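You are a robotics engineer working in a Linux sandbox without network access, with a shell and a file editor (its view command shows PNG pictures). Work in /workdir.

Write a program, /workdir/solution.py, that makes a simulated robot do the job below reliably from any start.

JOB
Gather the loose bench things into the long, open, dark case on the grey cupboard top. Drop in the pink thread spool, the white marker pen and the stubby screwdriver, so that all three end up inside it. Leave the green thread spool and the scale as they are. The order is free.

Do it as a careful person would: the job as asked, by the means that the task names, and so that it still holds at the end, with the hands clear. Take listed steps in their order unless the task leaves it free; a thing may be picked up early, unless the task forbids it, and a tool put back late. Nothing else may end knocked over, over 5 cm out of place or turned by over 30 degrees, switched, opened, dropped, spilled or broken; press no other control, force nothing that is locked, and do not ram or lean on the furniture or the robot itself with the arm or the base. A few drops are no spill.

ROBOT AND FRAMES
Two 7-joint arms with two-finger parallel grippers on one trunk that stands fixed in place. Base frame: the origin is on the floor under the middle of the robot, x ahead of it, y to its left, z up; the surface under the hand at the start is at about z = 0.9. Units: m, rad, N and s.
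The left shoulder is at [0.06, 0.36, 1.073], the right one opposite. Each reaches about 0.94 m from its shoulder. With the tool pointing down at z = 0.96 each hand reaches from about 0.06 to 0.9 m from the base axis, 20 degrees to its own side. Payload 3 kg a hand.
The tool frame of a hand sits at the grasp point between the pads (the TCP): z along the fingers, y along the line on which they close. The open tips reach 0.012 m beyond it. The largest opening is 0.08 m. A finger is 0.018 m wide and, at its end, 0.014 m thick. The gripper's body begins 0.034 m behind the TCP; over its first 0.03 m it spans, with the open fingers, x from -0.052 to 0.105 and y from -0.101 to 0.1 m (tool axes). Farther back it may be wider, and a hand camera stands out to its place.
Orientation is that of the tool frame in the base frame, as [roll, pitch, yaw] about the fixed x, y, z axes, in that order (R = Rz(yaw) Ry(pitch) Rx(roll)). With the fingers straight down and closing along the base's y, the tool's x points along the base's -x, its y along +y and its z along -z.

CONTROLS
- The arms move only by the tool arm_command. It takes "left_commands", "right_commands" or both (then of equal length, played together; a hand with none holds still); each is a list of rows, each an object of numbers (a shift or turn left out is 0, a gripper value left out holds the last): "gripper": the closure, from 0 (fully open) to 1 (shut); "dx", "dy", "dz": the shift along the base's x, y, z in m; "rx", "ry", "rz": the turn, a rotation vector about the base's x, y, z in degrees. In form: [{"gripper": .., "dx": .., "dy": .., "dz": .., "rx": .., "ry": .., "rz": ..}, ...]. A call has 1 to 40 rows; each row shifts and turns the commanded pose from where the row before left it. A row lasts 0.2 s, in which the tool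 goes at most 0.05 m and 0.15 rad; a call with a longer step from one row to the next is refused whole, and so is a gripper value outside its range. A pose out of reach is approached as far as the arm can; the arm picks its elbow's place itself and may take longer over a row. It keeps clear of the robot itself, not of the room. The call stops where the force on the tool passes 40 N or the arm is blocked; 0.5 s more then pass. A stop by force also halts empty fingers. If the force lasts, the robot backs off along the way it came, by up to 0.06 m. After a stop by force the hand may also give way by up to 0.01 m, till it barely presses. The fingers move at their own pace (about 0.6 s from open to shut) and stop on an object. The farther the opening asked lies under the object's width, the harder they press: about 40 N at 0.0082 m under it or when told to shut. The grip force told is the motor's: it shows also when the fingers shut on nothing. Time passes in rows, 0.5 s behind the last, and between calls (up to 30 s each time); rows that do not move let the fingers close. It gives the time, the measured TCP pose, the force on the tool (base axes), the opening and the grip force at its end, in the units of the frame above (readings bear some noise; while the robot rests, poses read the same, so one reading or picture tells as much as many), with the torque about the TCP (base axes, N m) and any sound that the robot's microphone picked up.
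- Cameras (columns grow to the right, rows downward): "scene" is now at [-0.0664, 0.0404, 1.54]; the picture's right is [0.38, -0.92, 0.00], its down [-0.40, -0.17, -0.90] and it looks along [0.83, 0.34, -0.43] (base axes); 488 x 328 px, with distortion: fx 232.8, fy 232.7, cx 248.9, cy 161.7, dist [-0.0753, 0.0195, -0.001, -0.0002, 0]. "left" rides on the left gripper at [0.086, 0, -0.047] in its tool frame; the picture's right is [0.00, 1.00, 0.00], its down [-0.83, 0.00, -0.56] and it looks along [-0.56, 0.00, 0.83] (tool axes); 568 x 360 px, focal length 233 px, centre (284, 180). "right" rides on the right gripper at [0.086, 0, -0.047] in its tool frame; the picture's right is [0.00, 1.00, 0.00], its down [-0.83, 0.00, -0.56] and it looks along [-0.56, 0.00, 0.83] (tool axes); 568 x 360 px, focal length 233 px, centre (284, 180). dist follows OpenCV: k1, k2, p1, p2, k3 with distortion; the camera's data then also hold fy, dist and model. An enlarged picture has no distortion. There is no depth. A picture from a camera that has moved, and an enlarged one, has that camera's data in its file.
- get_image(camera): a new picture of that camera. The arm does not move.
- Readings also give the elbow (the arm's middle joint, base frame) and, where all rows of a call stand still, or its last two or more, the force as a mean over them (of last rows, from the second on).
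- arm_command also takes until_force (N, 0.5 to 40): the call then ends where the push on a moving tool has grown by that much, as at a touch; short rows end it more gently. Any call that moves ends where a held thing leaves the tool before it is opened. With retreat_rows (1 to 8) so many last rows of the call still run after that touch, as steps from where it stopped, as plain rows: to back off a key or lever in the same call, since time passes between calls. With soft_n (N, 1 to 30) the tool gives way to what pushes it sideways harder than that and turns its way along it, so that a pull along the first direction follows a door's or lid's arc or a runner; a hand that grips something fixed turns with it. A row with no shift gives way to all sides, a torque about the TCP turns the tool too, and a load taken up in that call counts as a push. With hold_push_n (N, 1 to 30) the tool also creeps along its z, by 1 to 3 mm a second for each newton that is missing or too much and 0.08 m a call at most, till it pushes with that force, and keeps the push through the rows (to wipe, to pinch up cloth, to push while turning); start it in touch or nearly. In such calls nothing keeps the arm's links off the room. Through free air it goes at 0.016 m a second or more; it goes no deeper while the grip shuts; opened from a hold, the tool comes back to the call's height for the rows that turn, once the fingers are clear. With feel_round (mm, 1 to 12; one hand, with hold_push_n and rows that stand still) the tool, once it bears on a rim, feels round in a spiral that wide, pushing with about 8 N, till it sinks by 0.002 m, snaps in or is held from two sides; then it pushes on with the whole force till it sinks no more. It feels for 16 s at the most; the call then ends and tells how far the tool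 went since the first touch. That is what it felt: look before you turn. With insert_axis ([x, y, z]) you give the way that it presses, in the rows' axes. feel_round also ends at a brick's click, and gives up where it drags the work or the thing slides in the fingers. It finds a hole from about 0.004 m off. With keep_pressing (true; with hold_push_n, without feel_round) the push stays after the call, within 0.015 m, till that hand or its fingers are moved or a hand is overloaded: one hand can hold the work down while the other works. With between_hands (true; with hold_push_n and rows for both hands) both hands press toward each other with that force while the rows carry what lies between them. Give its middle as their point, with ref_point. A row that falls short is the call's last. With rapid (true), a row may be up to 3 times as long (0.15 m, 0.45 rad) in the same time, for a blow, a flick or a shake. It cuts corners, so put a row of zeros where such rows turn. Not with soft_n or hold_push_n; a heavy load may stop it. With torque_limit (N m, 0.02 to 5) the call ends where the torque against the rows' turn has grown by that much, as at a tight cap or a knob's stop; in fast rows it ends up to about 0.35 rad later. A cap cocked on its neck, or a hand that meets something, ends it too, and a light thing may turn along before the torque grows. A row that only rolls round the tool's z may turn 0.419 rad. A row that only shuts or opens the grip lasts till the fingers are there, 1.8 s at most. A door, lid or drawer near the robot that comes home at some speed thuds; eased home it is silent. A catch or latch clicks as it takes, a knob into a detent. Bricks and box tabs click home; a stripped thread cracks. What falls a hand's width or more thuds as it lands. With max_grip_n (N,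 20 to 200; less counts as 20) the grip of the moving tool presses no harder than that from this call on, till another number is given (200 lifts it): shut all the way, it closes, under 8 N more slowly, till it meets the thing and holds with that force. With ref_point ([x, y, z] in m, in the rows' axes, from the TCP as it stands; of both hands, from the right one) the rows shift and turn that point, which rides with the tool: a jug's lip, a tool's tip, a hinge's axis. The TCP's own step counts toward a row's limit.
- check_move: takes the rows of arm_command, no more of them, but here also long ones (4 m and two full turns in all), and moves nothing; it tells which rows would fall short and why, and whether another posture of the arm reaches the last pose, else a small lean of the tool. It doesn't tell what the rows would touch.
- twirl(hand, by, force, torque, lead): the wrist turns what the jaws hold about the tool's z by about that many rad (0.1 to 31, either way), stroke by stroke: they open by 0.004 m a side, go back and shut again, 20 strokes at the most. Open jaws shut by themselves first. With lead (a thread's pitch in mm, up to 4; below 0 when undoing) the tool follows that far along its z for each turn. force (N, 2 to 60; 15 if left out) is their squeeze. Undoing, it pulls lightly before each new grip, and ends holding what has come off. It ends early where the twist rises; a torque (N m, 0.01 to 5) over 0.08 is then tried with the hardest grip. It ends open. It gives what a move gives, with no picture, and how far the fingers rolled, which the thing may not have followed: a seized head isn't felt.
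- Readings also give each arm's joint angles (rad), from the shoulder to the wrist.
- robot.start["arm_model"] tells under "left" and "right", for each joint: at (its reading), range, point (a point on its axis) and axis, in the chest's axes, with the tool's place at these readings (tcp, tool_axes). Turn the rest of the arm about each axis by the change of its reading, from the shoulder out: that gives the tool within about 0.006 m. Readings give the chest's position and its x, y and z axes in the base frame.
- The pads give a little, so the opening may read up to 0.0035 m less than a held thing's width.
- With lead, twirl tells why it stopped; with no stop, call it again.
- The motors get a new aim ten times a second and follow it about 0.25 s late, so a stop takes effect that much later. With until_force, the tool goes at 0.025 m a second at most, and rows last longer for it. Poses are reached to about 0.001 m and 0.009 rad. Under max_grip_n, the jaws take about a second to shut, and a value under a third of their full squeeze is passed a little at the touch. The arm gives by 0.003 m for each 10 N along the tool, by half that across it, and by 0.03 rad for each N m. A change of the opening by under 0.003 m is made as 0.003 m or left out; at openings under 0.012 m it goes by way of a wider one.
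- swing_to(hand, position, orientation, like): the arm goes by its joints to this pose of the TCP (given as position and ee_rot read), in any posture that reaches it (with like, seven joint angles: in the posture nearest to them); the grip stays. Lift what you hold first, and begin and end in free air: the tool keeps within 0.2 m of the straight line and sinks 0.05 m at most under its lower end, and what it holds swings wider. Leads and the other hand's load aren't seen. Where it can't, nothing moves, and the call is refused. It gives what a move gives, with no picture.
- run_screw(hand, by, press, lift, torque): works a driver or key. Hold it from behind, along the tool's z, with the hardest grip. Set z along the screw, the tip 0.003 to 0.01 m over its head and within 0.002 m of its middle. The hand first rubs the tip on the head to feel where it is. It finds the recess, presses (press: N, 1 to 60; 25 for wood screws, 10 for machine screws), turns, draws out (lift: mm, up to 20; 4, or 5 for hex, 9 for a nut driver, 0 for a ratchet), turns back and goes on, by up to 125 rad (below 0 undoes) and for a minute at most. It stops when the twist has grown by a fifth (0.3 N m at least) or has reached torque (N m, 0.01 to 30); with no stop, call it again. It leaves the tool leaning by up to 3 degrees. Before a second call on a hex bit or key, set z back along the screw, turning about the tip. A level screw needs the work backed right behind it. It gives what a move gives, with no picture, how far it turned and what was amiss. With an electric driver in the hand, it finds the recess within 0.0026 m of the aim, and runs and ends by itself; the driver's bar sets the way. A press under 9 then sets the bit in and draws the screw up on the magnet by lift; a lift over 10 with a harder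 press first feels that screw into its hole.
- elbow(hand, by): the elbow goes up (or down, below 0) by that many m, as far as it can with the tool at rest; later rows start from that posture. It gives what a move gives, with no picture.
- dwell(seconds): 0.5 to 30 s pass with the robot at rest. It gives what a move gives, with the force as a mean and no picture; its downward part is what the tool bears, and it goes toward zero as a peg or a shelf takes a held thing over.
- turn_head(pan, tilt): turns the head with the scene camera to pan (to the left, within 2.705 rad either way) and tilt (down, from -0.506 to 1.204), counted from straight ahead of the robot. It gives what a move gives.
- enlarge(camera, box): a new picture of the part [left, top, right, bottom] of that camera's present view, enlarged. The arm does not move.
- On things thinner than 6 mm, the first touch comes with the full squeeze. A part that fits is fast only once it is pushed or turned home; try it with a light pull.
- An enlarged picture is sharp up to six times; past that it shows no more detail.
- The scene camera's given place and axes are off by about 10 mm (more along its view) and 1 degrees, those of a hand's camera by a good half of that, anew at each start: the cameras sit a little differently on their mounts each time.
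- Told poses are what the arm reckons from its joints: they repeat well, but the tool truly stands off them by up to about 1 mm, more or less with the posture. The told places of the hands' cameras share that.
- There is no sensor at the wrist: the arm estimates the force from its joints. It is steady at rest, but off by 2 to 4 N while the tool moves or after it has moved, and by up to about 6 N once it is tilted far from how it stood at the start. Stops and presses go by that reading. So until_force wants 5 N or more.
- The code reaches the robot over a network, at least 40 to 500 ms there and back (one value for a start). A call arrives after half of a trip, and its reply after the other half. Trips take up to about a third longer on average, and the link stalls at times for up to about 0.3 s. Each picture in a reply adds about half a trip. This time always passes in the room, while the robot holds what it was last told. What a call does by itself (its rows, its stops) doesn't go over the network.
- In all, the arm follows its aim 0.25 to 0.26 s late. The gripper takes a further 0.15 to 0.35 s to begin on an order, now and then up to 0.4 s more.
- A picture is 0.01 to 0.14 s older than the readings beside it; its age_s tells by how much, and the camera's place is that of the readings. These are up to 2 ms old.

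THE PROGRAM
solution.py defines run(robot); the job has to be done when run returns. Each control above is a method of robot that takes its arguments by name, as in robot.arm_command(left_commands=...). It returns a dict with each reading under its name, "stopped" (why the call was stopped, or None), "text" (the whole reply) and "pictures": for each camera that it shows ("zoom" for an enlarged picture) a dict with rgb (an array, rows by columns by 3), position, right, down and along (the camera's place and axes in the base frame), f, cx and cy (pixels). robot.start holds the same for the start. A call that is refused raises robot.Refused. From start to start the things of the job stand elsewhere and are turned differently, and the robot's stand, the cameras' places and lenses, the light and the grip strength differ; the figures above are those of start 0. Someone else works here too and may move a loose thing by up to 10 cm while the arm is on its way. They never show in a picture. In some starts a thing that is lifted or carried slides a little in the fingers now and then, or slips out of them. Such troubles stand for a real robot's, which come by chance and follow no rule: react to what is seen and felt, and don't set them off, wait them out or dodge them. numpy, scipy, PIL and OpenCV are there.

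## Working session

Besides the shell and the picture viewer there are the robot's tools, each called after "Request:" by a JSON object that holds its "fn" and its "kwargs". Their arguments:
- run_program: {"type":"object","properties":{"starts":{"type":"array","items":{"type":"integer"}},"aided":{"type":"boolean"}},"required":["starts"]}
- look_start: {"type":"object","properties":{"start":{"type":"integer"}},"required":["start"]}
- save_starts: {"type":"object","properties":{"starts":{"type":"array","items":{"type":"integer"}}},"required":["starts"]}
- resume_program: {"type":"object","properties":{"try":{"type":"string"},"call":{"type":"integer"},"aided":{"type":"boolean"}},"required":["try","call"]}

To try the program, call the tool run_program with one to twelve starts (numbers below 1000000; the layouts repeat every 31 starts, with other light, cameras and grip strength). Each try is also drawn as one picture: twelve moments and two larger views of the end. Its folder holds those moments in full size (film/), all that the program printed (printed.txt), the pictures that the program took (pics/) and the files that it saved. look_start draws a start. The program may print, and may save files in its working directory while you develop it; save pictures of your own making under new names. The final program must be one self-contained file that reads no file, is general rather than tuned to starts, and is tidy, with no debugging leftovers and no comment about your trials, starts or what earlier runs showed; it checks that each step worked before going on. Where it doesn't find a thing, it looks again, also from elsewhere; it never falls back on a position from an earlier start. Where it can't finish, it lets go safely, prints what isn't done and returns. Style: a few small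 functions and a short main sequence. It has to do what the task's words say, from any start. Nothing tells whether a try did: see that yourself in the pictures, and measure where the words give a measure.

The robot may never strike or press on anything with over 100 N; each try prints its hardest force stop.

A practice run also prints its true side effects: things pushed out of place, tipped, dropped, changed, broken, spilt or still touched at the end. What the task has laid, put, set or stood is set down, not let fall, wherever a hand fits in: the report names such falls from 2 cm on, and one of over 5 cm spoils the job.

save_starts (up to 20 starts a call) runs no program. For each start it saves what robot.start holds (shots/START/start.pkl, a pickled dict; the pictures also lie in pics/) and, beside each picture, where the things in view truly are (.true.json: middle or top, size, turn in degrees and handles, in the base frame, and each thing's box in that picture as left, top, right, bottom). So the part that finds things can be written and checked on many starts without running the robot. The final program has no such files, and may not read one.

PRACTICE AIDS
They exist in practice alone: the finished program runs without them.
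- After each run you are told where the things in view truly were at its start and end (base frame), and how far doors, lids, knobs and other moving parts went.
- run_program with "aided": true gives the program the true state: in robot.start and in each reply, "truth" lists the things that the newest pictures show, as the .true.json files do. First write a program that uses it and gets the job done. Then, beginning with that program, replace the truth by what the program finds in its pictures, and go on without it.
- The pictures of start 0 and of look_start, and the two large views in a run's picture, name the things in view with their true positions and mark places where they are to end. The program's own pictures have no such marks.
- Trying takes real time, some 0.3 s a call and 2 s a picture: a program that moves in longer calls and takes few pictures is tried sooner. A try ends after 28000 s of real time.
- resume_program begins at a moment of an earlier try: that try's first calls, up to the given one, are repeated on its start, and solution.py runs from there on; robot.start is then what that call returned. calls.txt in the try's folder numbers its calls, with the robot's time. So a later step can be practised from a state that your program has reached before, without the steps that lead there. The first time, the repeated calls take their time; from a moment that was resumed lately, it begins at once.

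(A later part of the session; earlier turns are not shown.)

```bash
cd /workdir; cat src/1_shapes.py src/2_arm.py
```

```text
"""Gather the pink spool, the marker pen and the stubby screwdriver into the open case.

The hand cameras find the things by fitting their outlines.  For each one, a grasp and a
release are chosen together, so that the hand stays in reach and clear of everything else.
"""
from collections import namedtuple
from contextlib import suppress
from functools import lru_cache
from itertools import product

import cv2
import numpy as np
from scipy.optimize import minimize
from scipy.spatial.transform import Rotation

# ---------------------------------------------------------------- shapes

TOP = 0.9                                   # height of the cupboard top
UP = np.array([0.0, 0.0, 1.0])
WANTED = ("marker pen", "screwdriver", "pink spool")
NAMES = ("case", "scale", "screwdriver", "green spool", "pink spool", "marker pen")
BOXES = {"case": (0.31, 0.105, 0.086), "scale": (0.17, 0.22, 0.018)}
WALL = 0.004                                # thickness of the case's walls
RIM = TOP + BOXES["case"][2]
# Round things: (place along the axis, radius).
PROFILES = {
    "marker pen": ((-0.0675, 0.009), (0.0675, 0.009)),
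    "screwdriver": ((-0.0475, 0.008), (-0.042, 0.017), (-0.022, 0.0175), (-0.007, 0.014),
                    (0.005, 0.014), (0.006, 0.003), (0.0475, 0.003)),
    "pink spool": ((-0.0215, 0.014), (0.0215, 0.014)),
    "green spool": ((-0.0215, 0.014), (0.0215, 0.014)),
}
# Where along its axis a thing may be taken, the best place first.
HOLDS = {"marker pen": (0.0, -0.018, 0.018, -0.035, 0.035, -0.05, 0.05), "screwdriver": (-0.026,),
         "pink spool": (0.003, 0.013)}
CIRCLE = np.array([(np.cos(a), np.sin(a)) for a in np.radians(np.arange(0, 360, 30))])

Thing = namedtuple("Thing", "name centre axis")


def unit(v):
    return v / np.maximum(np.linalg.norm(v, axis=-1, keepdims=True), 1e-9)


def radius(name):
    return max(r for _, r in PROFILES[name])


def half_length(name):
    return BOXES[name][0] / 2 if name in BOXES else PROFILES[name][-1][0]


def standing(thing):
    return abs(thing.axis[2]) > 0.7


def turned(vector, angle):
    """The vector turned about the vertical."""
    c, s = np.cos(angle), np.sin(angle)
    return np.array([c * vector[0] - s * vector[1], s * vector[0] + c * vector[1], *vector[2:]])


def box_frame(box):
    """Columns: along the box, across it, up."""
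    return np.array([box.axis, turned(box.axis, np.pi / 2), UP]).T


def rings(thing, profile):
    """Points round the thing's axis, one ring for each entry of the profile."""
    x, y, z = thing.axis
    across = unit(np.array([0, z, -y] if standing(thing) else [y, -x, 0]))
    ring = CIRCLE @ [across, (y * across[2] - z * across[1], z * across[0] - x * across[2], x * across[1] - y * across[0])]
    return np.concatenate([thing.centre + s * thing.axis + r * ring for s, r in profile])


def plan_distance(thing, points):
    """Distance of points from the thing's outline as seen from above, below 0 within it."""
    dx, dy = points[..., 0] - thing.centre[0], points[..., 1] - thing.centre[1]
    if standing(thing):
        return np.hypot(dx, dy) - radius(thing.name)
    along = dx * thing.axis[0] + dy * thing.axis[1]
    across = np.abs(dy * thing.axis[0] - dx * thing.axis[1])
    if thing.name in BOXES:
        length, width, _ = BOXES[thing.name]
        return np.maximum(np.abs(along) - length / 2, across - width / 2)
    places, radii = zip(*PROFILES[thing.name])
    return np.maximum(np.abs(along) - places[-1], across - np.interp(along, places, radii))


def displacement(thing, other):
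    """How far the ends of a thing lie from those of the other, whichever way round."""
    return np.linalg.norm(thing.centre - other.centre) + half_length(thing.name) * np.linalg.norm(np.cross(thing.axis, other.axis))


def top_of(thing):
    if thing.name in BOXES:
        return TOP + BOXES[thing.name][2]
    return thing.centre[2] + (half_length(thing.name) if standing(thing) else radius(thing.name))


def clearance(points, things):
    """Least distance of each set of points from the things."""
    gaps = [np.maximum(plan_distance(t, points), points[..., 2] - top_of(t)).min(-1) for t in things]
    return np.min(gaps, axis=0)


# ---------------------------------------------------------------- the arms

SIDE = {"left": 1, "right": -1}
DOWN = np.diag([-1.0, 1.0, -1.0])           # the tool's axes with the fingers straight down
OPEN = 0.08
STRETCH = 0.712                             # shoulder to wrist, with the elbow nearly straight
ROLL_RANGE = (-3.4, 1.85)                   # of the last joint, short of its stops
UPRIGHT = [0.05, -0.4, 0.0, 1.75, 0.0, 1.5, -0.3]   # joint angles of the home posture
CAMERA = np.array([0.086, 0.0, -0.047])     # the hand camera's place and view in the tool frame
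SIGHT = np.array([-0.56, 0.0, 0.83])
ROOM = np.array([[0.25, -0.48], [1.07, 0.48]])   # the hands keep within this, off walls and shelf
HAND_BOXES = (((-0.026, 0.026), (-0.102, 0.102), (-0.11, -0.034)),     # body
              ((-0.052, -0.026), (-0.018, 0.018), (-0.08, -0.04)),     # box on its back
              ((0.026, 0.108), (-0.015, 0.015), (-0.095, -0.038)),     # camera
              ((-0.06, 0.06), (-0.09, 0.09), (-0.16, -0.11)))          # wrist

# A pose is six numbers: the TCP, the tilt (a level rotation vector) and the roll before the tilt.


def axes_of(poses):
    poses = np.asarray(poses, float)
    flat = poses.reshape(-1, 6)
    tilt = Rotation.from_rotvec(np.c_[flat[:, 3:5], np.zeros(len(flat))])
    roll = Rotation.from_rotvec(flat[:, 5:] * UP)
    return ((tilt * roll).as_matrix() @ DOWN).reshape(poses.shape[:-1] + (3, 3))


def lean(angle, azimuth):
    """The tilt that leans the fingers by this angle toward this azimuth."""
    return angle * np.array([np.sin(azimuth), -np.cos(azimuth)])


def placed(points, poses):
    """Points of the tool frame in the base frame, for each pose."""
    return points @ np.swapaxes(axes_of(poses), -1, -2) + np.asarray(poses)[..., None, :3]


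def finger_boxes(opening):
    gap = opening / 2
    return [((-half, half), sorted((side * (gap + inner), side * (gap + outer))), span)
            for side in (1, -1)
            for half, inner, outer, span in ((0.009, 0.0, 0.014, (-0.012, 0.012)),
                                             (0.0105, 0.008, 0.026, (-0.034, -0.012)))]


def box_skin(box, step):
    grid = np.stack(np.meshgrid(*[np.linspace(a, b, int((b - a) / step) + 2) for a, b in box]), -1)
    skin = np.ones(grid.shape[:3], bool)
    skin[1:-1, 1:-1, 1:-1] = False
    return grid[skin]


@lru_cache(None)
def hand_points(opening):
    return np.concatenate([box_skin(box, 0.012) for box in finger_boxes(opening)] +
                          [box_skin(box, 0.03 if box[2][1] < -0.1 else 0.016) for box in HAND_BOXES])


def shoulder(hand):
    return np.array([0.06, 0.36 * SIDE[hand], 1.073])


def bearing(hand, places):
    offset = places[..., :2] - shoulder(hand)[:2]
    return np.arctan2(offset[..., 1], offset[..., 0])


def wrist_of(hand, places, axes):
    """The wrist's centre and the last joint's angle, with the elbow above the arm's line."""
    along = axes[..., 2]
    forearm = unit(places - 0.207 * along - shoulder(hand)) - 0.2 * UP
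    out = unit(forearm - (forearm * along).sum(-1, keepdims=True) * along)
    roll = SIDE[hand] * np.arctan2(-(out * axes[..., 1]).sum(-1), -(out * axes[..., 0]).sum(-1))
    middle = np.mean(ROLL_RANGE)
    return places - 0.207 * along - 0.088 * out, (roll - middle + np.pi) % (2 * np.pi) - np.pi + middle


def strain(hand, places, axes, rise):
    """How awkward poses are for the arm, also when raised by rise; infinite where out of reach."""
    wrist, roll = wrist_of(hand, places, axes)
    stretch = np.maximum(*[np.linalg.norm(wrist + lift * UP - shoulder(hand), axis=-1) for lift in (0, rise)])
    possible = (stretch < STRETCH) & (roll > ROLL_RANGE[0]) & (roll < ROLL_RANGE[1]) & (wrist[..., 2] > TOP + 0.12)
    return np.where(possible, short(STRETCH - stretch, 0.02, 0.02) + 0.05 * np.abs(roll), np.inf)


def short(value, wanted, scale):
    """A cost that grows as the value falls short of what is wanted."""
    return (np.maximum(wanted - value, 0) / scale) ** 2


def unwound(hand, pose):
    """The pose with its roll counted the way round that the last joint allows."""
    roll = bearing(hand, pose) + SIDE[hand] * wrist_of(hand, pose[:3], axes_of(pose))[1]
    return np.r_[pose[:5], pose[5] + 2 * np.pi * np.round((roll - pose[5]) / (2 * np.pi))]


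def raised(pose, by):
    return pose + np.r_[0, 0, by, 0, 0, 0]


def drawn_in(hand, pose):
    """The pose, drawn toward the shoulder as far as the arm's reach demands."""
    pose = pose.copy()
    offset = wrist_of(hand, pose[:3], axes_of(pose))[0] - shoulder(hand)
    excess = np.hypot(*offset[:2]) - np.sqrt(STRETCH ** 2 - offset[2] ** 2)
    pose[:2] -= max(excess, 0) * unit(offset[:2])
    return pose


def overlook(hand, place):
    """A pose whose camera looks straight down on the place."""
    heading = bearing(hand, place)
    pose = np.r_[0, 0, 0, lean(0.6, heading), heading + np.pi]
    pose[:3] = np.r_[place[:2], TOP + 0.3] - axes_of(pose) @ CAMERA
    return unwound(hand, pose)


def between(start, goal, shift=0.03, turn=0.11):
    """Evenly spaced poses after start up to goal, each a row apart."""
    change = goal - start
    count = max(np.linalg.norm(change[:3]) / shift, (np.hypot(*change[3:5]) + abs(change[5])) / turn, 1)
    return np.linspace(start, goal, int(np.ceil(count)) + 1)[1:]


def least_height(poses, points, things, gap, floor):
    """The lowest TCP height at which the points stay above floor and clear of the things."""
    spots = placed(points, poses)
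    need = np.full(spots.shape[:-1], floor)
    for thing in things:
        need = np.where(plan_distance(thing, spots) < gap, np.maximum(need, top_of(thing) + gap), need)
    return poses[:, 2] + (need - spots[..., 2]).max(-1)


class Blocked(Exception):
    """A move did not get where it was to go."""


class Arm:
    """One arm: its latest readings and its moves."""

    def __init__(self, robot, hand):
        self.robot, self.hand, self.reply, self.mount = robot, hand, robot.start, None

    @property
    def width(self):
        return self.reply[f"{self.hand}_width"]

    @property
    def pose(self):
        place = np.array(self.reply[f"{self.hand}_position"])
        axes = Rotation.from_euler("xyz", self.reply[f"{self.hand}_ee_rot"]).as_matrix()
        normal = np.cross(-UP, axes[:, 2])
        tilt = unit(normal) * np.arctan2(np.linalg.norm(normal), -axes[2, 2])
        level = Rotation.from_rotvec(-tilt).as_matrix() @ axes @ DOWN
        roll = np.arctan2(level[1, 0], level[0, 0])
        near = bearing(self.hand, place) + SIDE[self.hand] * self.reply[f"{self.hand}_joint angles"][6]
        return np.r_[place, tilt[:2], near + (roll - near + np.pi) % (2 * np.pi) - np.pi]

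    def picture(self):
        return self.robot.get_image(camera=self.hand)["pictures"][self.hand]

    def command(self, rows, **options):
        self.reply = self.robot.arm_command(**{f"{self.hand}_commands": rows}, **options)
        return self.reply["stopped"]

    def grip(self, opening):
        self.command([{"gripper": float(np.clip(1 - opening / OPEN, 0, 1))}])

    def follow(self, *stations, **options):
        """Go straight from station to station; tells why the arm stopped on the way, if it did."""
        poses = [self.pose]
        for station in stations:
            poses.extend(between(poses[-1], station))
        axes = axes_of(poses)
        turns = Rotation.from_matrix(axes[1:] @ np.swapaxes(axes[:-1], 1, 2)).as_rotvec(degrees=True)
        steps = np.c_[np.diff(poses, axis=0)[:, :3], turns]
        rows = [dict(zip(("dx", "dy", "dz", "rx", "ry", "rz"), step)) for step in steps.tolist()]
        for first in range(0, len(rows), 40):
            if self.command(rows[first:first + 40], **options):
                return self.reply["stopped"]
        return None

    def go(self, *stations):
        """Follow the stations and make sure of arriving at the last."""
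        for attempt in (stations, stations[-1:], stations[-1:]):
            stopped = self.follow(*attempt)
            error = np.abs(self.pose - stations[-1])
            if stopped or (error[:3].max() < 0.002 and error[3:].max() < 0.02):
                break
        if stopped or error[:3].max() > 0.008 or error[3:].max() > 0.06:
            raise Blocked(f"the {self.hand} arm fell short: {stopped or 'out of reach'}")

    def travel(self, goal, things=(), load=np.zeros((0, 3)), floor=RIM + 0.025):
        """Rise, cross above the floor level and the things, and end at the goal or over it."""
        line = np.vstack([self.pose, between(self.pose, goal, 0.02, 0.1)])
        need = least_height(line, np.vstack([hand_points(OPEN), load]), things, 0.025, floor)
        apart = np.abs(np.arange(len(line))[:, None] - np.arange(len(line)))
        line[:, 2] = np.maximum(line[:, 2], (need - 0.015 * apart).max(1))
        self.go(*[drawn_in(self.hand, pose) for pose in line])

    def withdraw(self):
        """Rise, and swing to the home pose, which overlooks the top, with the elbow upright."""
        heading = -0.3 * SIDE[self.hand]
        home = np.array([0.48, 0.34 * SIDE[self.hand], 1.36, *lean(0.2, heading), heading])
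        if np.abs(self.pose - home).max() > 0.02:
            self.travel(self.pose, floor=RIM + 0.1)
            orientation = Rotation.from_matrix(axes_of(home)).as_euler("xyz").tolist()
            with suppress(self.robot.Refused):
                self.reply = self.robot.swing_to(hand=self.hand, position=home[:3].tolist(),
                                                 orientation=orientation, like=UPRIGHT)
            if np.abs(self.pose - home).max() > 0.02:
                self.travel(home)
        if self.width < OPEN - 0.002:
            self.grip(OPEN)
```

```bash
cd /workdir; cat src/3_eyes.py
```

```text
# ---------------------------------------------------------------- seeing

# A picture is laid out flat on the top, cell by cell.  Each of its inks tells from 0 to 1 how
# much a cell has of one look (dark, white, ...), and is NaN where the cell is hidden.
View = namedtuple("View", "eye colours inks")
Match = namedtuple("Match", "strength likeness share")
CELL = 0.002
CORNER = np.array([0.40, -0.62])
GROUND = np.dstack([*(CELL * np.mgrid[:400, :540] + CORNER[:, None, None]), np.full((400, 540), TOP)])
WORKTOP = (np.abs(GROUND[..., 0] - 0.8) < 0.32) & (np.abs(GROUND[..., 1] + 0.02) < 0.42)
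PAD_MIDDLE, PAD_SPAN = np.array([0.0, 0.0438, 0.0906]), 0.092     # the open fingers' dark pads, in camera axes
THREAD, FLANGE = ((-0.0165, 0.0127), (0.0165, 0.0127)), ((0.0175, 0.014), (0.0215, 0.014))
SHAFT, TIP = ((0.006, 0.003), (0.034, 0.003)), ((0.034, 0.003), (0.0475, 0.0025))
# For each thing: the ink that gives it away, the ink it is drawn in, and its parts as (ink, profile, rise).
LOOKS = {"case": ("dark", "dark", ()), "scale": ("dark", "dark", ()),
         "screwdriver": ("dark spot", "dark spot", ((0.05, SHAFT, 0), (1.6, TIP, 0), (1, PROFILES["screwdriver"][:5], 0))),
         "marker pen": ("white", "white", ((1, ((-0.0665, 0.007), (0.0665, 0.007)), 0.0025),)),
         "pink spool": ("pink", "pink or white", ((1, THREAD, 0), (0.6, FLANGE, 0))),
         "green spool": ("green", "green or wood", ((1, THREAD, 0), (1, FLANGE, 0)))}


def pad_centre(rgb, left):
    """The middle of the dark pad in the lower part of the picture that starts at this column."""
    window = cv2.GaussianBlur(rgb[230:, left:left + 160].astype("f4"), (0, 0), 0.8)
    light = window.mean(2)
    tint = window / np.median(rgb[270:350, 230:338], axis=(0, 1))
    level, _ = cv2.threshold(np.minimum(light, np.median(light)).astype("u1"), 0, 255, cv2.THRESH_OTSU)
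    dark = (light < level) & (np.abs(tint[..., 2] - tint[..., 0]) < 0.45 * tint.mean(2) + 0.03)
    _, _, stats, centres = cv2.connectedComponentsWithStats(cv2.morphologyEx(dark.astype("u1"), cv2.MORPH_OPEN, np.ones((7, 7))))
    sized = np.nonzero((stats[:, 4] > 1400) & (stats[:, 4] < 4200))[0]
    return centres[sized[0]] + (left + 0.5, 230.5) if len(sized) == 1 else np.full(2, np.nan)


def mount_error(picture):
    """How the camera is shifted and turned on its mount, from where it sees the open fingers; None if unclear."""
    rays = np.array([(pad_centre(picture["rgb"], left) - (picture["cx"], picture["cy"])) / picture["f"] for left in (70, 338)])
    span = rays[1] - rays[0]
    roll = -np.arctan2(span[1], span[0])
    shift = PAD_MIDDLE - turned(np.r_[rays.mean(0), 1], roll) * PAD_SPAN / np.linalg.norm(span)
    return (shift, roll) if np.linalg.norm(shift) < 0.03 and abs(roll) < 0.035 else None


def paint(canvas, points, value):
    """Fill the hull of the points, given as column and row."""
    hull = cv2.convexHull(np.round(np.clip(points, -2e4, 2e4) * 16).astype("i4"))
    cv2.fillConvexPoly(canvas, hull, value, shift=4)


def flatten(picture, eye, axes, screens):
    """The picture's colours on the top's cells, relative to the top's grey; NaN where screened or out of view."""
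    def pixels(points):
        local = (points - eye) @ axes
        return picture["f"] * local[..., :2] / np.maximum(local[..., 2:], 0.004) + (picture["cx"] - 0.5, picture["cy"] - 0.5)

    screened = np.zeros(picture["rgb"].shape[:2], "u1")
    for points in screens:
        paint(screened, pixels(points), 1)
    rgb = cv2.GaussianBlur(picture["rgb"].astype("f4"), (0, 0), 0.7)
    rgb[cv2.dilate(screened, np.ones((19, 19))) > 0] = np.nan
    colours = cv2.remap(rgb, pixels(GROUND).astype("f4"), None, cv2.INTER_LINEAR, borderValue=(np.nan,) * 3)
    colours[((GROUND - eye) @ axes[:, 2] < 0.01) | (np.linalg.norm(GROUND - eye, axis=2) > 5 * (eye[2] - TOP))] = np.nan
    sample = np.vstack([colours[WORKTOP & np.isfinite(colours[..., 0])], np.median(picture["rgb"], axis=(0, 1))])
    return colours / np.median(sample[sample.mean(1) >= 0.55 * np.percentile(sample.mean(1), 85)], axis=0)


def ramp(values, low, high):
    return np.clip((values - low) / (high - low), 0, 1).astype("f4")


def inks_of(colours):
    light = colours.mean(2)
    around = cv2.medianBlur(np.clip(80 * np.where(light > 0.55, light, 1), 0, 255).astype("u1"), 41) / 80
    red, green, blue = np.moveaxis(colours / (light[..., None] + 0.1), 2, 0)
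    pink = ramp(np.minimum(red - green, 2 * (blue - green) + 0.2), 0.08, 0.4)
    blob, speck = (light / cv2.morphologyEx(np.fmin(light + 0.01, 1.1), cv2.MORPH_CLOSE, np.ones((size, size))) for size in (41, 7))
    return {"dark": ramp(light / np.clip(around, 0.8, 1.2), 0.62, 0.35),
            "dark spot": 0.6 * ramp(blob, 0.75, 0.35) + 0.4 * ramp(speck, 0.93, 0.75),
            "white": ramp(light / around, 0.85, 1.3) * (1 - pink),
            "pink": pink, "pink or white": np.maximum(pink, 0.6 * ramp(light / around, 1.0, 1.3)),
            "green": ramp(green - np.maximum(red, blue), 0.05, 0.25), "green or wood": ramp(green - blue, 0.05, 0.3)}


def view_of(picture, mount, screens):
    shift, roll = mount or (np.zeros(3), 0.0)
    axes = np.stack([picture["right"], picture["down"], picture["along"]], axis=1)
    eye = picture["position"] + axes @ shift
    colours = flatten(picture, eye, axes @ Rotation.from_rotvec(roll * UP).as_matrix(), screens)
    return View(eye, colours, inks_of(colours))


def look(arm, *load):
    """A view from the hand's camera, without the fingers and their load."""
    screens = [np.array(list(product(*box))) for box in finger_boxes(arm.width)] + list(load)
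    return view_of(arm.picture(), arm.mount, [placed(points, arm.pose) for points in screens])


def shadow(view, points):
    """The cells (column, row) in front of which the view shows these points."""
    stretch = (view.eye[2] - TOP) / np.maximum(view.eye[2] - points[..., 2:], 0.004)
    return ((view.eye[:2] + (points[..., :2] - view.eye[:2]) * stretch - CORNER) / CELL)[..., ::-1]


def corners(box, low=-0.5):
    return box.centre + (np.array(list(product((-0.5, 0.5), (-0.5, 0.5), (low, 0.5)))) * BOXES[box.name]) @ box_frame(box).T


def outlines(view, thing):
    """The thing's convex parts, each as its ink and its cells; the later ones hide the earlier."""
    if thing.name in BOXES:
        return [(1, shadow(view, corners(thing)))]
    if "spool" in thing.name and (view.eye - thing.centre) @ thing.axis < 0:
        thing = thing._replace(axis=-thing.axis)
    return [(value, shadow(view, rings(thing, profile) + rise * UP)) for value, profile, rise in LOOKS[thing.name][2]]


def match(view, thing, rim_only=False):
    """Draw the thing and compare: how strongly and how purely the view shows it, and the share in sight."""
    parts, size = outlines(view, thing), GROUND.shape[1::-1]
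    cells = np.vstack([points for _, points in parts])
    low, high = np.clip(cells.min(0) - 9, 0, np.subtract(size, 1)).astype(int), np.clip(cells.max(0) + 10, 1, size).astype(int)
    ink = view.inks[LOOKS[thing.name][1]][low[1]:high[1], low[0]:high[0]]
    drawing = np.zeros(ink.shape, "f4")
    for value, points in parts:
        paint(drawing, points - low, value)
    near = (cv2.dilate(drawing, np.ones((15, 15))) > 0) & np.isfinite(ink)
    if rim_only:
        near &= cv2.erode(drawing, np.ones((13, 13))) == 0
    if near.sum() < 30:
        return Match(0.0, 0.0, 0.0)
    drawn = cv2.GaussianBlur(drawing, (0, 0), 0.5 + 1.5 * np.linalg.norm(view.eye - thing.centre))[near]
    share = drawn.sum() / (drawing.sum() + 1)
    drawn, ink = drawn - drawn.mean(), ink[near] - ink[near].mean()
    strength = drawn @ ink / np.sqrt(drawn @ drawn + 1)
    return Match(strength, strength / np.sqrt(ink @ ink + 0.008 * ink.size), share)


def fit(views, thing, stiffness=0.0, rim_only=False):
    """The pose nearby that the views show most strongly; stiffness holds it back where they show little."""
    half = half_length(thing.name)

    def moved(move):
        return Thing(thing.name, thing.centre + (*move[:2], 0), turned(thing.axis, move[2] / half))

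    return moved(minimize(lambda move: stiffness * move @ move - sum(match(view, moved(move), rim_only).strength for view in views),
                          np.zeros(3), method="Nelder-Mead",
                          options={"initial_simplex": (0.003 + 0.08 * half) * np.eye(4, 3, -1), "xatol": 4e-4, "fatol": np.inf}).x)


def postures(name, place):
    """The ways in which a thing may rest at this place, each in all its directions."""
    axes = [turned([1.0, 0, 0], np.pi * turn / 12) for turn in range(12)]
    if name in BOXES:
        return [[Thing(name, np.r_[place, TOP + BOXES[name][2] / 2], axis) for axis in axes]]
    middle = np.r_[place, TOP + radius(name)]
    if name == "screwdriver":
        return [[Thing(name, middle - HOLDS[name][0] * axis, axis) for axis in unit(sign * np.array(axes) - dip * UP)]
                for sign in (1, -1) for dip in (0, 0.22)]
    lying, upright = [Thing(name, middle, axis) for axis in axes], [Thing(name, np.r_[place, TOP + half_length(name)], UP)]
    return {"marker pen": [lying], "pink spool": [lying, upright], "green spool": [upright]}[name]


def hints(view, name, area):
    """The places within the area where a spot of the thing's width and ink stands out most."""
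    height, width = (BOXES[name][2] / 2, 0.12) if name in BOXES else (radius(name), 2 * radius(name))
    ink = cv2.remap(view.inks[LOOKS[name][0]], shadow(view, GROUND + height * UP).astype("f4"), None, cv2.INTER_NEAREST)
    ink = np.nan_to_num(ink, nan=0.3 * (LOOKS[name][0] == "white"))
    spots = (cv2.GaussianBlur(ink, (0, 0), 0.3 * width / CELL) - cv2.blur(ink, (int(4 * width / CELL),) * 2)) * area
    places = []
    while len(places) < (3 if name in BOXES else 8) and spots.max() > 0.04:
        peak = np.unravel_index(spots.argmax(), spots.shape)
        _, labels = cv2.connectedComponents((spots > 0.6 * spots[peak]).astype("u1"))
        blob = labels == labels[peak]
        blob[blob] = np.linalg.norm(GROUND[blob] - GROUND[peak], axis=1) < 2 * half_length(name)
        places.append(GROUND[blob].mean(0)[:2])
        spots[cv2.dilate(blob.astype("u1"), np.ones((int(width / CELL),) * 2)) > 0] = 0
    return places


def candidates(view, name, area):
    """The few poses within the area in which the view looks most like the thing, each with its likeness."""
    def likeness(thing):
        return match(view, thing).likeness

    guesses = [[max(things, key=likeness) for things in postures(name, place)] for place in hints(view, name, area)]
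    guesses.sort(key=lambda things: -max(map(likeness, things)))
    return [(likeness(thing), thing) for things in guesses[:3] for thing in (fit([view], guess) for guess in things)]


def search(views, name, area):
    """The pose of the thing on which the views agree best, or None."""
    found = [candidates(view, name, area) for view in views]

    def support(own, thing):
        scores = [max([0] + [score for score, other in them if np.linalg.norm(other.centre - thing.centre) < 0.06]) for them in found]
        weights = [match(view, thing).share for view in views]
        return (own + np.dot(scores, weights) / (sum(weights) + 0.1)) / 2

    ranked = sorted(((support(*each), each[1]) for them in found for each in them), key=lambda each: -each[0])
    search.last=ranked #DEV
    return fit(views, ranked[0][1], 0, name in BOXES) if ranked and ranked[0][0] > 0.55 else None


def without(view, thing):
    """The view with what the thing covers hidden; light things still show before the case's lower half."""
    inks = {}
    for name, ink in view.inks.items():
        cover = np.zeros(ink.shape, "u1")
        for _, points in [(1, shadow(view, corners(thing, 0)))] if thing.name == "case" and "dark" not in name else outlines(view, thing):
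            paint(cover, points, 1)
        inks[name] = np.where(cv2.dilate(cover, np.ones((7, 7))), np.nan, ink)
    return view._replace(inks=inks)


def find_things(views):
    """The things that the views show on the top, outside the case."""
    scene, area = {}, WORKTOP
    for name in NAMES:
        thing = search(views, name, area)
        find_things.info[name]=search.last #DEV
        if thing:
            scene[name] = thing
            views = [without(view, fit([view], thing, 2e3, name in BOXES)) for view in views]
            area = area & (plan_distance(thing, GROUND) > 0)
    return scene
find_things.info={} #DEV


def refresh(view, scene, name):
    """Correct the scene from a close view; False if the named thing is not seen about where it was."""
    seen = set()
    for known in [scene[other] for other in NAMES if other in scene]:
        if known.name == name != "case":
            thing = search([view], name, plan_distance(known, GROUND) < 0.025)
            refresh.info[name]=search.last #DEV
        else:
            thing = fit([view], known, 5e3, known.name in BOXES)
            refresh.info[known.name]=match(view,thing,known.name in BOXES) #DEV
            if match(view, thing, known.name in BOXES).likeness < 0.7 or displacement(thing, known) > 0.04:
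                thing = None
        if thing:
            scene[known.name] = thing
            seen.add(known.name)
        view = without(view, scene[known.name])
    return name in seen
refresh.info={} #DEV
```

```bash
cd /workdir; cat src/4_plan.py src/5_main.py; cat dev/truth_eyes.py
```

```text
# ---------------------------------------------------------------- choosing grasps and releases

Grasp = namedtuple("Grasp", "cost hand pose opening")
Release = namedtuple("Release", "cost pose")
Nudge = namedtuple("Nudge", "cost hand pose shift")
DETOUR = 8.0                                # cost of passing a thing to the other hand by way of the top
HOPELESS = 20.0                             # cost of a thing that no grasp reaches
INNER_TOP = ((0.58, -0.3), (0.9, 0.2))      # things are pushed no farther out than this, far from the edges


def tilt_grid(degrees, azimuths):
    """Tilt vectors that lean the fingers by these angles toward these azimuths."""
    return np.array([(0.0, 0.0)] + [lean(np.radians(d), a) for d in degrees for a in azimuths])


def with_rolls(tilts, count):
    rolls = np.linspace(-np.pi, np.pi, count, endpoint=False)
    return np.array([(0, 0, 0, *tilt, roll) for tilt in tilts for roll in rolls])


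def grasp_turns(thing):
    """Poses whose fingers close across the thing's axis, and nearly level."""
    if standing(thing):
        poses = with_rolls(tilt_grid((8, 16, 24, 32, 40, 48), np.radians(np.arange(0, 360, 15))), 36)
        return poses[np.abs(axes_of(poses)[:, 2, 1]) < 0.3]
    leans = np.radians([(a, b) for a in (0, 6, -6, 12, -12, 20, -20, 28, -28, 36, -36)
                        for b in (0, 5, -5, 10, -10, 16, -16)])
    tilts = leans[:, :1] * np.cross(UP, thing.axis)[:2] + leans[:, 1:] * thing.axis[:2]
    axis = Rotation.from_rotvec(-np.c_[tilts, np.zeros(len(tilts))]).apply(thing.axis)
    rolls = np.arctan2(axis[:, 1], axis[:, 0])
    return np.array([(0, 0, 0, *tilt, roll + flip) for tilt, roll in zip(tilts, rolls) for flip in (0, np.pi)])


def in_room(points):
    return ((points[..., :2] > ROOM[0]) & (points[..., :2] < ROOM[1])).all((-1, -2))


def grasps(hand, thing, others):
    """The ways in which this hand can come straight down on the thing, the best first."""
    turns = grasp_turns(thing)
    axes = axes_of(turns)
    holds = HOLDS[thing.name] if standing(thing) or thing.name != "pink spool" else (0.0,)
    near = [t for t in others if plan_distance(t, thing.centre) < 0.2] or others
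    found = []
    for play in (0.017, 0.010, 0.006):
        opening = round(2 * (radius(thing.name) + play), 4)
        points = hand_points(opening)
        lowest = (axes[:, 2] @ points.T).min(1)
        for hold in holds:
            spot = thing.centre + hold * thing.axis
            back = np.maximum(TOP + 0.002 - spot[2] - lowest, 0) / -axes[:, 2, 2]
            poses = np.c_[spot - back[:, None] * axes[..., 2], turns[:, 3:]]
            cost = (strain(hand, poses[:, :3], axes, 0.06) + (np.hypot(*turns[:, 3:5].T) / 0.6) ** 2
                    + (axes[:, 2, 1] / 0.18) ** 2 + short(-axes[:, 2] @ SIGHT, 0.8, 0.2) + short(-back, -0.005, 0.003)
                    + short(play, 0.017, 0.008) + ((hold - holds[0]) / 0.03) ** 2 + short(SIDE[hand] * spot[1], -0.05, 0.1))
            keep = np.isfinite(cost) & (back < 0.0105)
            spots = placed(points, poses[keep])
            gap = clearance(spots, near)
            cost = cost[keep] + short(gap, 0.017, 0.007)
            free = in_room(spots) & (gap > 0.002)
            found += [Grasp(c, hand, pose, opening) for c, pose in zip(cost[free], poses[keep][free])]
    return sorted(found, key=lambda grasp: grasp.cost)


def in_hand(thing, pose):
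    """The thing in the tool frame."""
    axes = axes_of(pose)
    return Thing(thing.name, (thing.centre - pose[:3]) @ axes, thing.axis @ axes)


def carried(held, pose):
    """The held thing in the base frame."""
    axes = axes_of(pose)
    return Thing(held.name, pose[:3] + axes @ held.centre, axes @ held.axis)


def release_opening(name):
    return round(2 * radius(name) + 0.02, 4)


def release_height(poses, held, case):
    """The lowest TCP height at which the hand and its load keep clear of the case and its contents."""
    spots = placed(hand_points(release_opening(held.name)), poses)
    distance = plan_distance(case, spots)
    need = np.where(np.abs(distance + WALL / 2) < 0.016, RIM + 0.009, np.where(distance < 0, TOP + 0.045, TOP + 0.055))
    return poses[:, 2] + (need - spots[..., 2]).max(-1), in_room(spots)


def best_release(hand, held, case, filled):
    """The best pose from which the held thing falls into the case, away from the filled places."""
    frame = box_frame(case)
    inner = np.array(BOXES["case"][:2]) / 2 - WALL
    leans = tilt_grid((10, 20, 28, 35, 42, 49, 56), bearing(hand, case.centre) + np.radians([0, 14, -14, 30, -30, 55, -55]))
    turns = with_rolls(leans, 48)
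    axes = axes_of(turns)
    axis = axes @ held.axis @ frame
    places, radii = np.array(PROFILES[held.name]).T
    bulge = np.sqrt(1 - np.minimum(axis ** 2, 1))[..., None] * radii
    high, low = (axis[..., None] * places + bulge).max(-1), (axis[..., None] * places - bulge).min(-1)
    spots = np.array([(a, b) for a in np.linspace(-0.12, 0.12, 21) for b in np.linspace(-0.03, 0.03, 11)])
    margin = np.minimum(inner - spots - high[:, None, :2], inner + spots + low[:, None, :2]).min(-1)
    centres = case.centre * (1, 1, 0) + spots @ frame[:, :2].T + (RIM + 0.02) * UP
    crowding = sum(np.exp(-(np.linalg.norm((centres - other)[:, :2], axis=1) / 0.06) ** 2) for other in filled)
    turn, spot = np.nonzero(margin > 0.012)
    tcp = centres[spot] - (axes @ held.centre)[turn]
    cost = np.full(margin.shape, np.inf)
    cost[turn, spot] = strain(hand, tcp, axes[turn], 0.05) + short(margin[turn, spot], 0.025, 0.012)
    cost += crowding + (spots[:, 0] / 0.3) ** 2
    spot, cost = cost.argmin(1), cost.min(1)
    keep = np.isfinite(cost)
    if not keep.any():
        return None
    poses = np.c_[centres[spot] - axes @ held.centre, turns[:, 3:]][keep]
    poses[:, 2], inside = release_height(poses, held, case)
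    bottom = poses[:, 2] + ((axes @ held.centre)[:, 2] + low[:, 2])[keep]
    poses[:, 2] += np.maximum(TOP + 0.045 - bottom, 0)
    upright = np.abs(axis[keep, 2]) * (places[-1] / 0.05) ** 2
    cost = cost[keep] + (bottom - TOP) / 0.03 + (np.hypot(*poses[:, 3:5].T) / 0.8) ** 2 + upright
    cost[~inside | np.isinf(strain(hand, poses[:, :3], axes[keep], 0.0))] = np.inf
    best = cost.argmin()
    return Release(cost[best], unwound(hand, poses[best])) if np.isfinite(cost[best]) else None


def varied(options, thing, count):
    """The best grasps that differ in how the thing would lie in the hand."""
    chosen, seen = [], []
    for grasp in options[:600]:
        held = in_hand(thing, grasp.pose)
        if all(abs(held.axis @ axis) < 0.97 or np.linalg.norm(held.centre - centre) > 0.015 for _, centre, axis in seen):
            chosen.append(grasp)
            seen.append(held)
        if len(chosen) == count:
            break
    return chosen


def best_grasp(hand, thing, scene, filled):
    """The grasp that does best together with its release; without one in reach it costs a detour."""
    best = None
    for grasp in varied(grasps(hand, thing, [t for t in scene.values() if t is not thing]), thing, 5):
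        if best and grasp.cost + 1.5 > best.cost:
            break
        release = best_release(hand, in_hand(thing, grasp.pose), scene["case"], filled)
        cost = grasp.cost + (release.cost if release else DETOUR)
        if not best or cost < best.cost:
            best = grasp._replace(cost=cost, pose=unwound(hand, grasp.pose))
    return best


def free_spot(hand, held, taken_at, others):
    """A pose that sets the held thing down as it was taken, where both hands reach it well."""
    spots = [(x, y, turn) for x in np.linspace(0.6, 0.76, 7) for y in np.linspace(-0.12, 0.16, 11)
             for turn in np.radians([0, 30, -30, 60, -60, 90, -90])]
    poses = np.array([(x, y, taken_at[2], *turned(taken_at[3:5], turn), taken_at[5] + turn) for x, y, turn in spots])
    room = clearance(placed(rings(held, PROFILES[held.name]), poses), others)
    gap = clearance(placed(hand_points(OPEN), poses), others)
    cost = (strain(hand, poses[:, :3], axes_of(poses), 0.06) + short(room, 0.08, 0.03) + short(gap, 0.025, 0.008)
            + np.hypot(poses[:, 0] - 0.67, poses[:, 1] + 0.04 * SIDE[hand]) / 0.1 + 0.2 * np.abs(np.array(spots)[:, 2]))
    cost[np.minimum(room, gap) < 0.008] = np.inf
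    return unwound(hand, poses[cost.argmin()]) if np.isfinite(cost.min()) else taken_at


def pushes(thing):
    """Ways to push the thing: the point touched, the direction, and the thing's turn for each metre."""
    if standing(thing):
        return [(thing.centre - radius(thing.name) * way, way, 0.0)
                for way in (turned([1, 0, 0], a) for a in np.radians(np.arange(0, 360, 30)))]
    places, radii = zip(*PROFILES[thing.name])
    axis, rests_at, found = unit(thing.axis * (1, 1, 0)), HOLDS[thing.name][0], []
    for sign in (1, -1):
        found.append((thing.centre - sign * places[-1] * axis, sign * axis, 0.0))
        way = sign * np.cross(UP, axis)
        for place in np.linspace(-0.7, 0.7, 5) * places[-1]:
            lever = place - rests_at
            found.append((thing.centre + place * axis - np.interp(place, places, radii) * way, way,
                          sign * lever / (lever ** 2 + 0.03 ** 2)))
    return found


def pushed(thing, point, shift, turn):
    """The thing after the point touched has been shifted, and the thing turned about it."""
    return Thing(thing.name, point + shift + turned(thing.centre - point, turn), turned(thing.axis, turn))


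def awkwardness(thing, others):
    """The cost of the easiest grasp; less, too, the farther the thing is from the rest and the nearer the robot."""
    easiest = min([HOPELESS] + [grasp.cost for hand in SIDE for grasp in grasps(hand, thing, others)[:1]])
    return easiest + 20 * thing.centre[0] - 40 * sum(min(plan_distance(t, thing.centre), 0.12) for t in others)


def best_stroke(hand, thing, others, point, shift):
    """The best pose from which the shut fingers come down behind the point and push it by shift."""
    way, points = unit(shift), hand_points(0.0)
    poses = with_rolls(tilt_grid((10, 20, 32, 44), np.radians(np.arange(0, 360, 30))), 24)
    axes = axes_of(poses)
    poses[:, :2] = (point - 0.024 * way - 0.008 * axes[..., 2])[:, :2]
    poses[:, 2] = TOP + 0.003 - (axes[:, 2] @ points.T).min(1)
    shift = shift + 0.012 * way
    cost = np.maximum(*[strain(hand, poses[:, :3] + share * shift, axes, 0.06) for share in (0, 1)])
    keep = np.isfinite(cost) & (poses[:, 2] < TOP + 0.019)
    spots = placed(points, poses[keep])
    gap = np.min([clearance(spots + share * shift, others) for share in (0, 0.5, 1)], axis=0)
    cost = cost[keep] + short(gap, 0.017, 0.006) + (np.hypot(*poses[keep, 3:5].T) / 0.6) ** 2
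    cost[(np.minimum(gap, clearance(spots, [thing])) < 0.004) | ~in_room(spots) | ~in_room(spots + shift)] = np.inf
    if np.isfinite(cost).any():
        return Nudge(cost.min(), hand, unwound(hand, poses[keep][cost.argmin()]), np.r_[shift, 0, 0, 0])
    return None


def best_nudge(thing, others, hands=tuple(SIDE)):
    """The best push that gets a hemmed-in thing to where a hand can take it."""
    outcomes, best = [], None
    for (point, way, turn), reach in product(pushes(thing), (0.025, 0.05, 0.075)):
        course = [pushed(thing, point, step * way, step * turn) for step in np.linspace(0, reach, 4)]
        gaps = [clearance(rings(t, PROFILES[t.name] + ((0.0, 0.0),)), others) for t in course]
        outside = [np.abs(np.clip(t.centre[:2], *INNER_TOP) - t.centre[:2]).sum() for t in course]
        if min(gaps[1:]) > min(gaps[0] - 0.002, 0.012) and outside[-1] < outside[0] + 0.01 and abs(reach * turn) < 1:
            outcomes.append((awkwardness(course[-1], others) + 20 * reach, point, reach * way))
    present = awkwardness(thing, others)
    for cost, point, shift in sorted(outcomes, key=lambda outcome: outcome[0]):
        if cost > present or (best and cost - present > best.cost):
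            break
        for stroke in filter(None, (best_stroke(hand, thing, others, point, shift) for hand in hands)):
            if not best or stroke.cost + cost - present < best.cost:
                best = stroke._replace(cost=stroke.cost + cost - present)
                best_nudge.out=pushed(thing,point,shift,[t for p,w,t in pushes(thing) if np.allclose(p,point) and np.allclose(w,unit(shift))][0]*np.linalg.norm(shift)) #DEV
    return best


# ---------------------------------------------------------------- the job

ROUNDS = 18                                 # attempts for all three things together
TIGHT = 12.0                                # a grasp that costs more waits for a push
LOOKOUTS = ((0.62, 0.2), (0.62, -0.25), (0.92, 0.25), (0.92, -0.25))


def others_than(name, scene):
    return [thing for thing in scene.values() if thing.name != name]


def holds(arm, name):
    return 0.9 * radius(name) < arm.width < 2 * radius(name) + 0.008


def survey(arms, packed):
    """Find the things from the home poses; for any that is missing, look into the case and from elsewhere."""
    for arm in arms.values():
        arm.withdraw()
    views = [look(arm) for arm in arms.values()]
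    scene = find_things(views)
    for place in ([scene["case"].centre] if "case" in scene else []) + [np.array(place) for place in LOOKOUTS]:
        if set(NAMES) <= set(scene) | packed:
            break
        arm = arms["left" if place[1] > 0 else "right"]
        with suppress(Blocked):
            arm.travel(overlook(arm.hand, place))
        views.append(look(arm))
        arm.withdraw()
        scene = find_things(views)
        if "case" in scene:
            packed |= contents(views[-1], scene["case"])
    packed -= set(scene)
    return scene


def approach(arm, name, scene, filled, grasp):
    """Hover over the thing until a close look agrees with the grasp; None if it has gone."""
    for _ in range(3):
        arm.travel(raised(grasp.pose, 0.1))
        if not refresh(look(arm), scene, name):
            return None
        former, grasp = grasp, best_grasp(arm.hand, scene[name], scene, filled)
        if not grasp or grasp.cost > max(TIGHT, former.cost) + 3:
            return None
        if np.linalg.norm((grasp.pose - former.pose)[:3]) < 0.03 and np.abs(grasp.pose - former.pose)[3:].max() < 0.8:
            return grasp
    return None


def pick_up(arm, thing, scene, grasp):
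    """Come down on the thing and grip it, checking on the way that it stays where it was."""
    arm.grip(grasp.opening)
    arm.travel(raised(grasp.pose, 0.05), floor=TOP + 0.045)
    if not in_place(look(arm), thing, scene) or arm.follow(grasp.pose, until_force=9):
        return False
    if not in_place(look(arm), thing, scene):
        return False
    arm.grip(0.0)
    if not holds(arm, thing.name):
        arm.grip(grasp.opening)
    return holds(arm, thing.name)


def drop_in(arm, held, scene, filled):
    """Carry the held thing over the case, look at the case again, and let go low inside it."""
    load = rings(held, PROFILES[held.name])
    for _ in range(2):
        release = best_release(arm.hand, held, scene["case"], filled)
        if not release:
            raise Blocked(f"the {arm.hand} arm cannot bring the {held.name} to the case")
        arm.travel(raised(release.pose, 0.05), others_than(held.name, scene), load, TOP + 0.05)
        former = scene["case"]
        if not refresh(look(arm, load), scene, "case"):
            raise Blocked("the case is not where it was")
        if displacement(former, scene["case"]) < 0.005:
            break
    arm.go(raised(release.pose, 0.025))
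    if arm.follow(release.pose, until_force=9) and arm.pose[2] > release.pose[2] + 0.008:
        raise Blocked(f"the {held.name} met something over the case")
    arm.grip(release_opening(held.name))
    filled.append(carried(held, arm.pose).centre)
    arm.travel(raised(release.pose, 0.06))
    return contents(look(arm), scene["case"])


def set_down(arm, held, scene, taken_at):
    """Put the held thing down on a free spot, or else where it was taken."""
    others = others_than(held.name, scene)
    for spot in (free_spot(arm.hand, held, taken_at, others), taken_at):
        with suppress(Blocked):
            arm.travel(raised(spot, 0.03), others, rings(held, PROFILES[held.name]), TOP + 0.025)
            arm.follow(spot, until_force=7)
            break
    arm.grip(release_opening(held.name))


def fetch(arm, name, scene, filled, grasp):
    """Bring one thing into the case; tells which things were then seen inside."""
    grasp = approach(arm, name, scene, filled, grasp)
    if not grasp or not pick_up(arm, scene[name], scene, grasp):
        raise Blocked(f"the {name} was not taken")
    held = in_hand(scene[name], arm.pose)
    try:
        return drop_in(arm, held, scene, filled)
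    finally:
        if holds(arm, name):
            set_down(arm, held, scene, grasp.pose)


def push_free(arms, name, scene):
    """Push a hemmed-in thing into the open, after a close look at it; False if no push helps."""
    nudge = best_nudge(scene[name], others_than(name, scene))
    if not nudge:
        return False
    arm = arms[nudge.hand]
    arm.travel(raised(nudge.pose, 0.12))
    if refresh(look(arm), scene, name) and (nudge := best_nudge(scene[name], others_than(name, scene), [arm.hand])):
        arm.grip(0.0)
        arm.travel(raised(nudge.pose, 0.04), others_than(name, scene), floor=TOP + 0.04)
        if not arm.follow(nudge.pose, until_force=9):
            arm.follow(nudge.pose + nudge.shift, until_force=9)
    return True


def advance(arms, scene, packed, filled):
    """Take the next step with one of the things that still lie outside; False if there is none to take."""
    todo = [name for name in WANTED if name in scene and "case" in scene]
    options = [(grasp, name) for name in todo for hand in SIDE if (grasp := best_grasp(hand, scene[name], scene, filled))]
    grasp, name = min(options, key=lambda option: option[0].cost + 0.7 * WANTED.index(option[1]), default=(None, None))
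    if (not grasp or grasp.cost > TIGHT) and any(push_free(arms, other, scene) for other in todo):
        return True
    if grasp:
        packed |= fetch(arms[grasp.hand], name, scene, filled, grasp)
    return bool(grasp)


def run(robot):
    arms = {hand: Arm(robot, hand) for hand in SIDE}
    packed, filled = set(), []
    for attempt in range(ROUNDS + 1):
        try:
            scene = survey(arms, packed)
            if attempt == ROUNDS or not advance(arms, scene, packed, filled):
                break
        except Blocked as why:
            print(f"Looking again: {why}.")
    missing = [name for name in WANTED if name not in packed]
    print(f"Not done: not seen in the case: {', '.join(missing)}." if missing else "All three things are in the case.")
import pickle,sys
np.set_printoptions(precision=3,suppress=True,linewidth=200)
TN={'black case of eyelet boxes':'case','kitchen scale':'scale','marker pen':'marker pen','stubby screwdriver':'screwdriver','thread spool':'pink spool'}
LOG=[]; LAST={}
def look(arm,load=None):
    r=arm.robot.get_image(camera=arm.hand)
    LOG.append(dict(hand=arm.hand,pic=r['pictures'][arm.hand],truth=r['truth'],load=load,by=sys._getframe(1).f_code.co_name,reply={k:v for k,v in arm.reply.items() if k not in('pictures','truth','text')}))
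    pickle.dump(LOG,open('log.pkl','wb'))
    return r['truth']
def everything(views):
    S={}
    for t in sum(views,[]):
        if t['name'] not in TN: continue
        n=TN[t['name']]; a=np.radians(t['yaw'])
        if n=='pink spool' and t['yaw']==0 and t['centre'][0]>0.8: n='green spool'
        S[n]=Thing(n,np.array(t['centre']),UP if 'spool' in n and t['tilt']<45 else np.array([np.cos(a),np.sin(a),0]))
    for n,t in S.items():
        if n not in WANTED and n in LAST and displacement(t,LAST[n])>0.005: print('MOVED',n,t.centre-LAST[n].centre)
        LAST[n]=t
    return S
def find_things(views):
    S=everything(views)
    S.setdefault('green spool',Thing('green spool',np.array([1.1,-0.5,0.92]),UP))
    return {n:t for n,t in S.items() if n not in WANTED or plan_distance(LAST['case'],t.centre)>0}
def refresh(view,scene,name):
    S=everything([view]); scene.update({n:t for n,t in S.items() if n in scene and (name!='case' or n=='case')})
    return name in S or name=='case'
def in_place(view,thing,scene):
    t=everything([view]).get(thing.name,thing)
    if displacement(t,thing)>0.008: print('moved',thing.name,t.centre-thing.centre)
    return displacement(t,thing)<0.008
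def contents(view,case):
    S=everything([view])
    return {n for n in WANTED if n in S and plan_distance(case,S[n].centre)<0 and (n!='screwdriver' or sys._getframe(1).f_code.co_name=='survey')}
```

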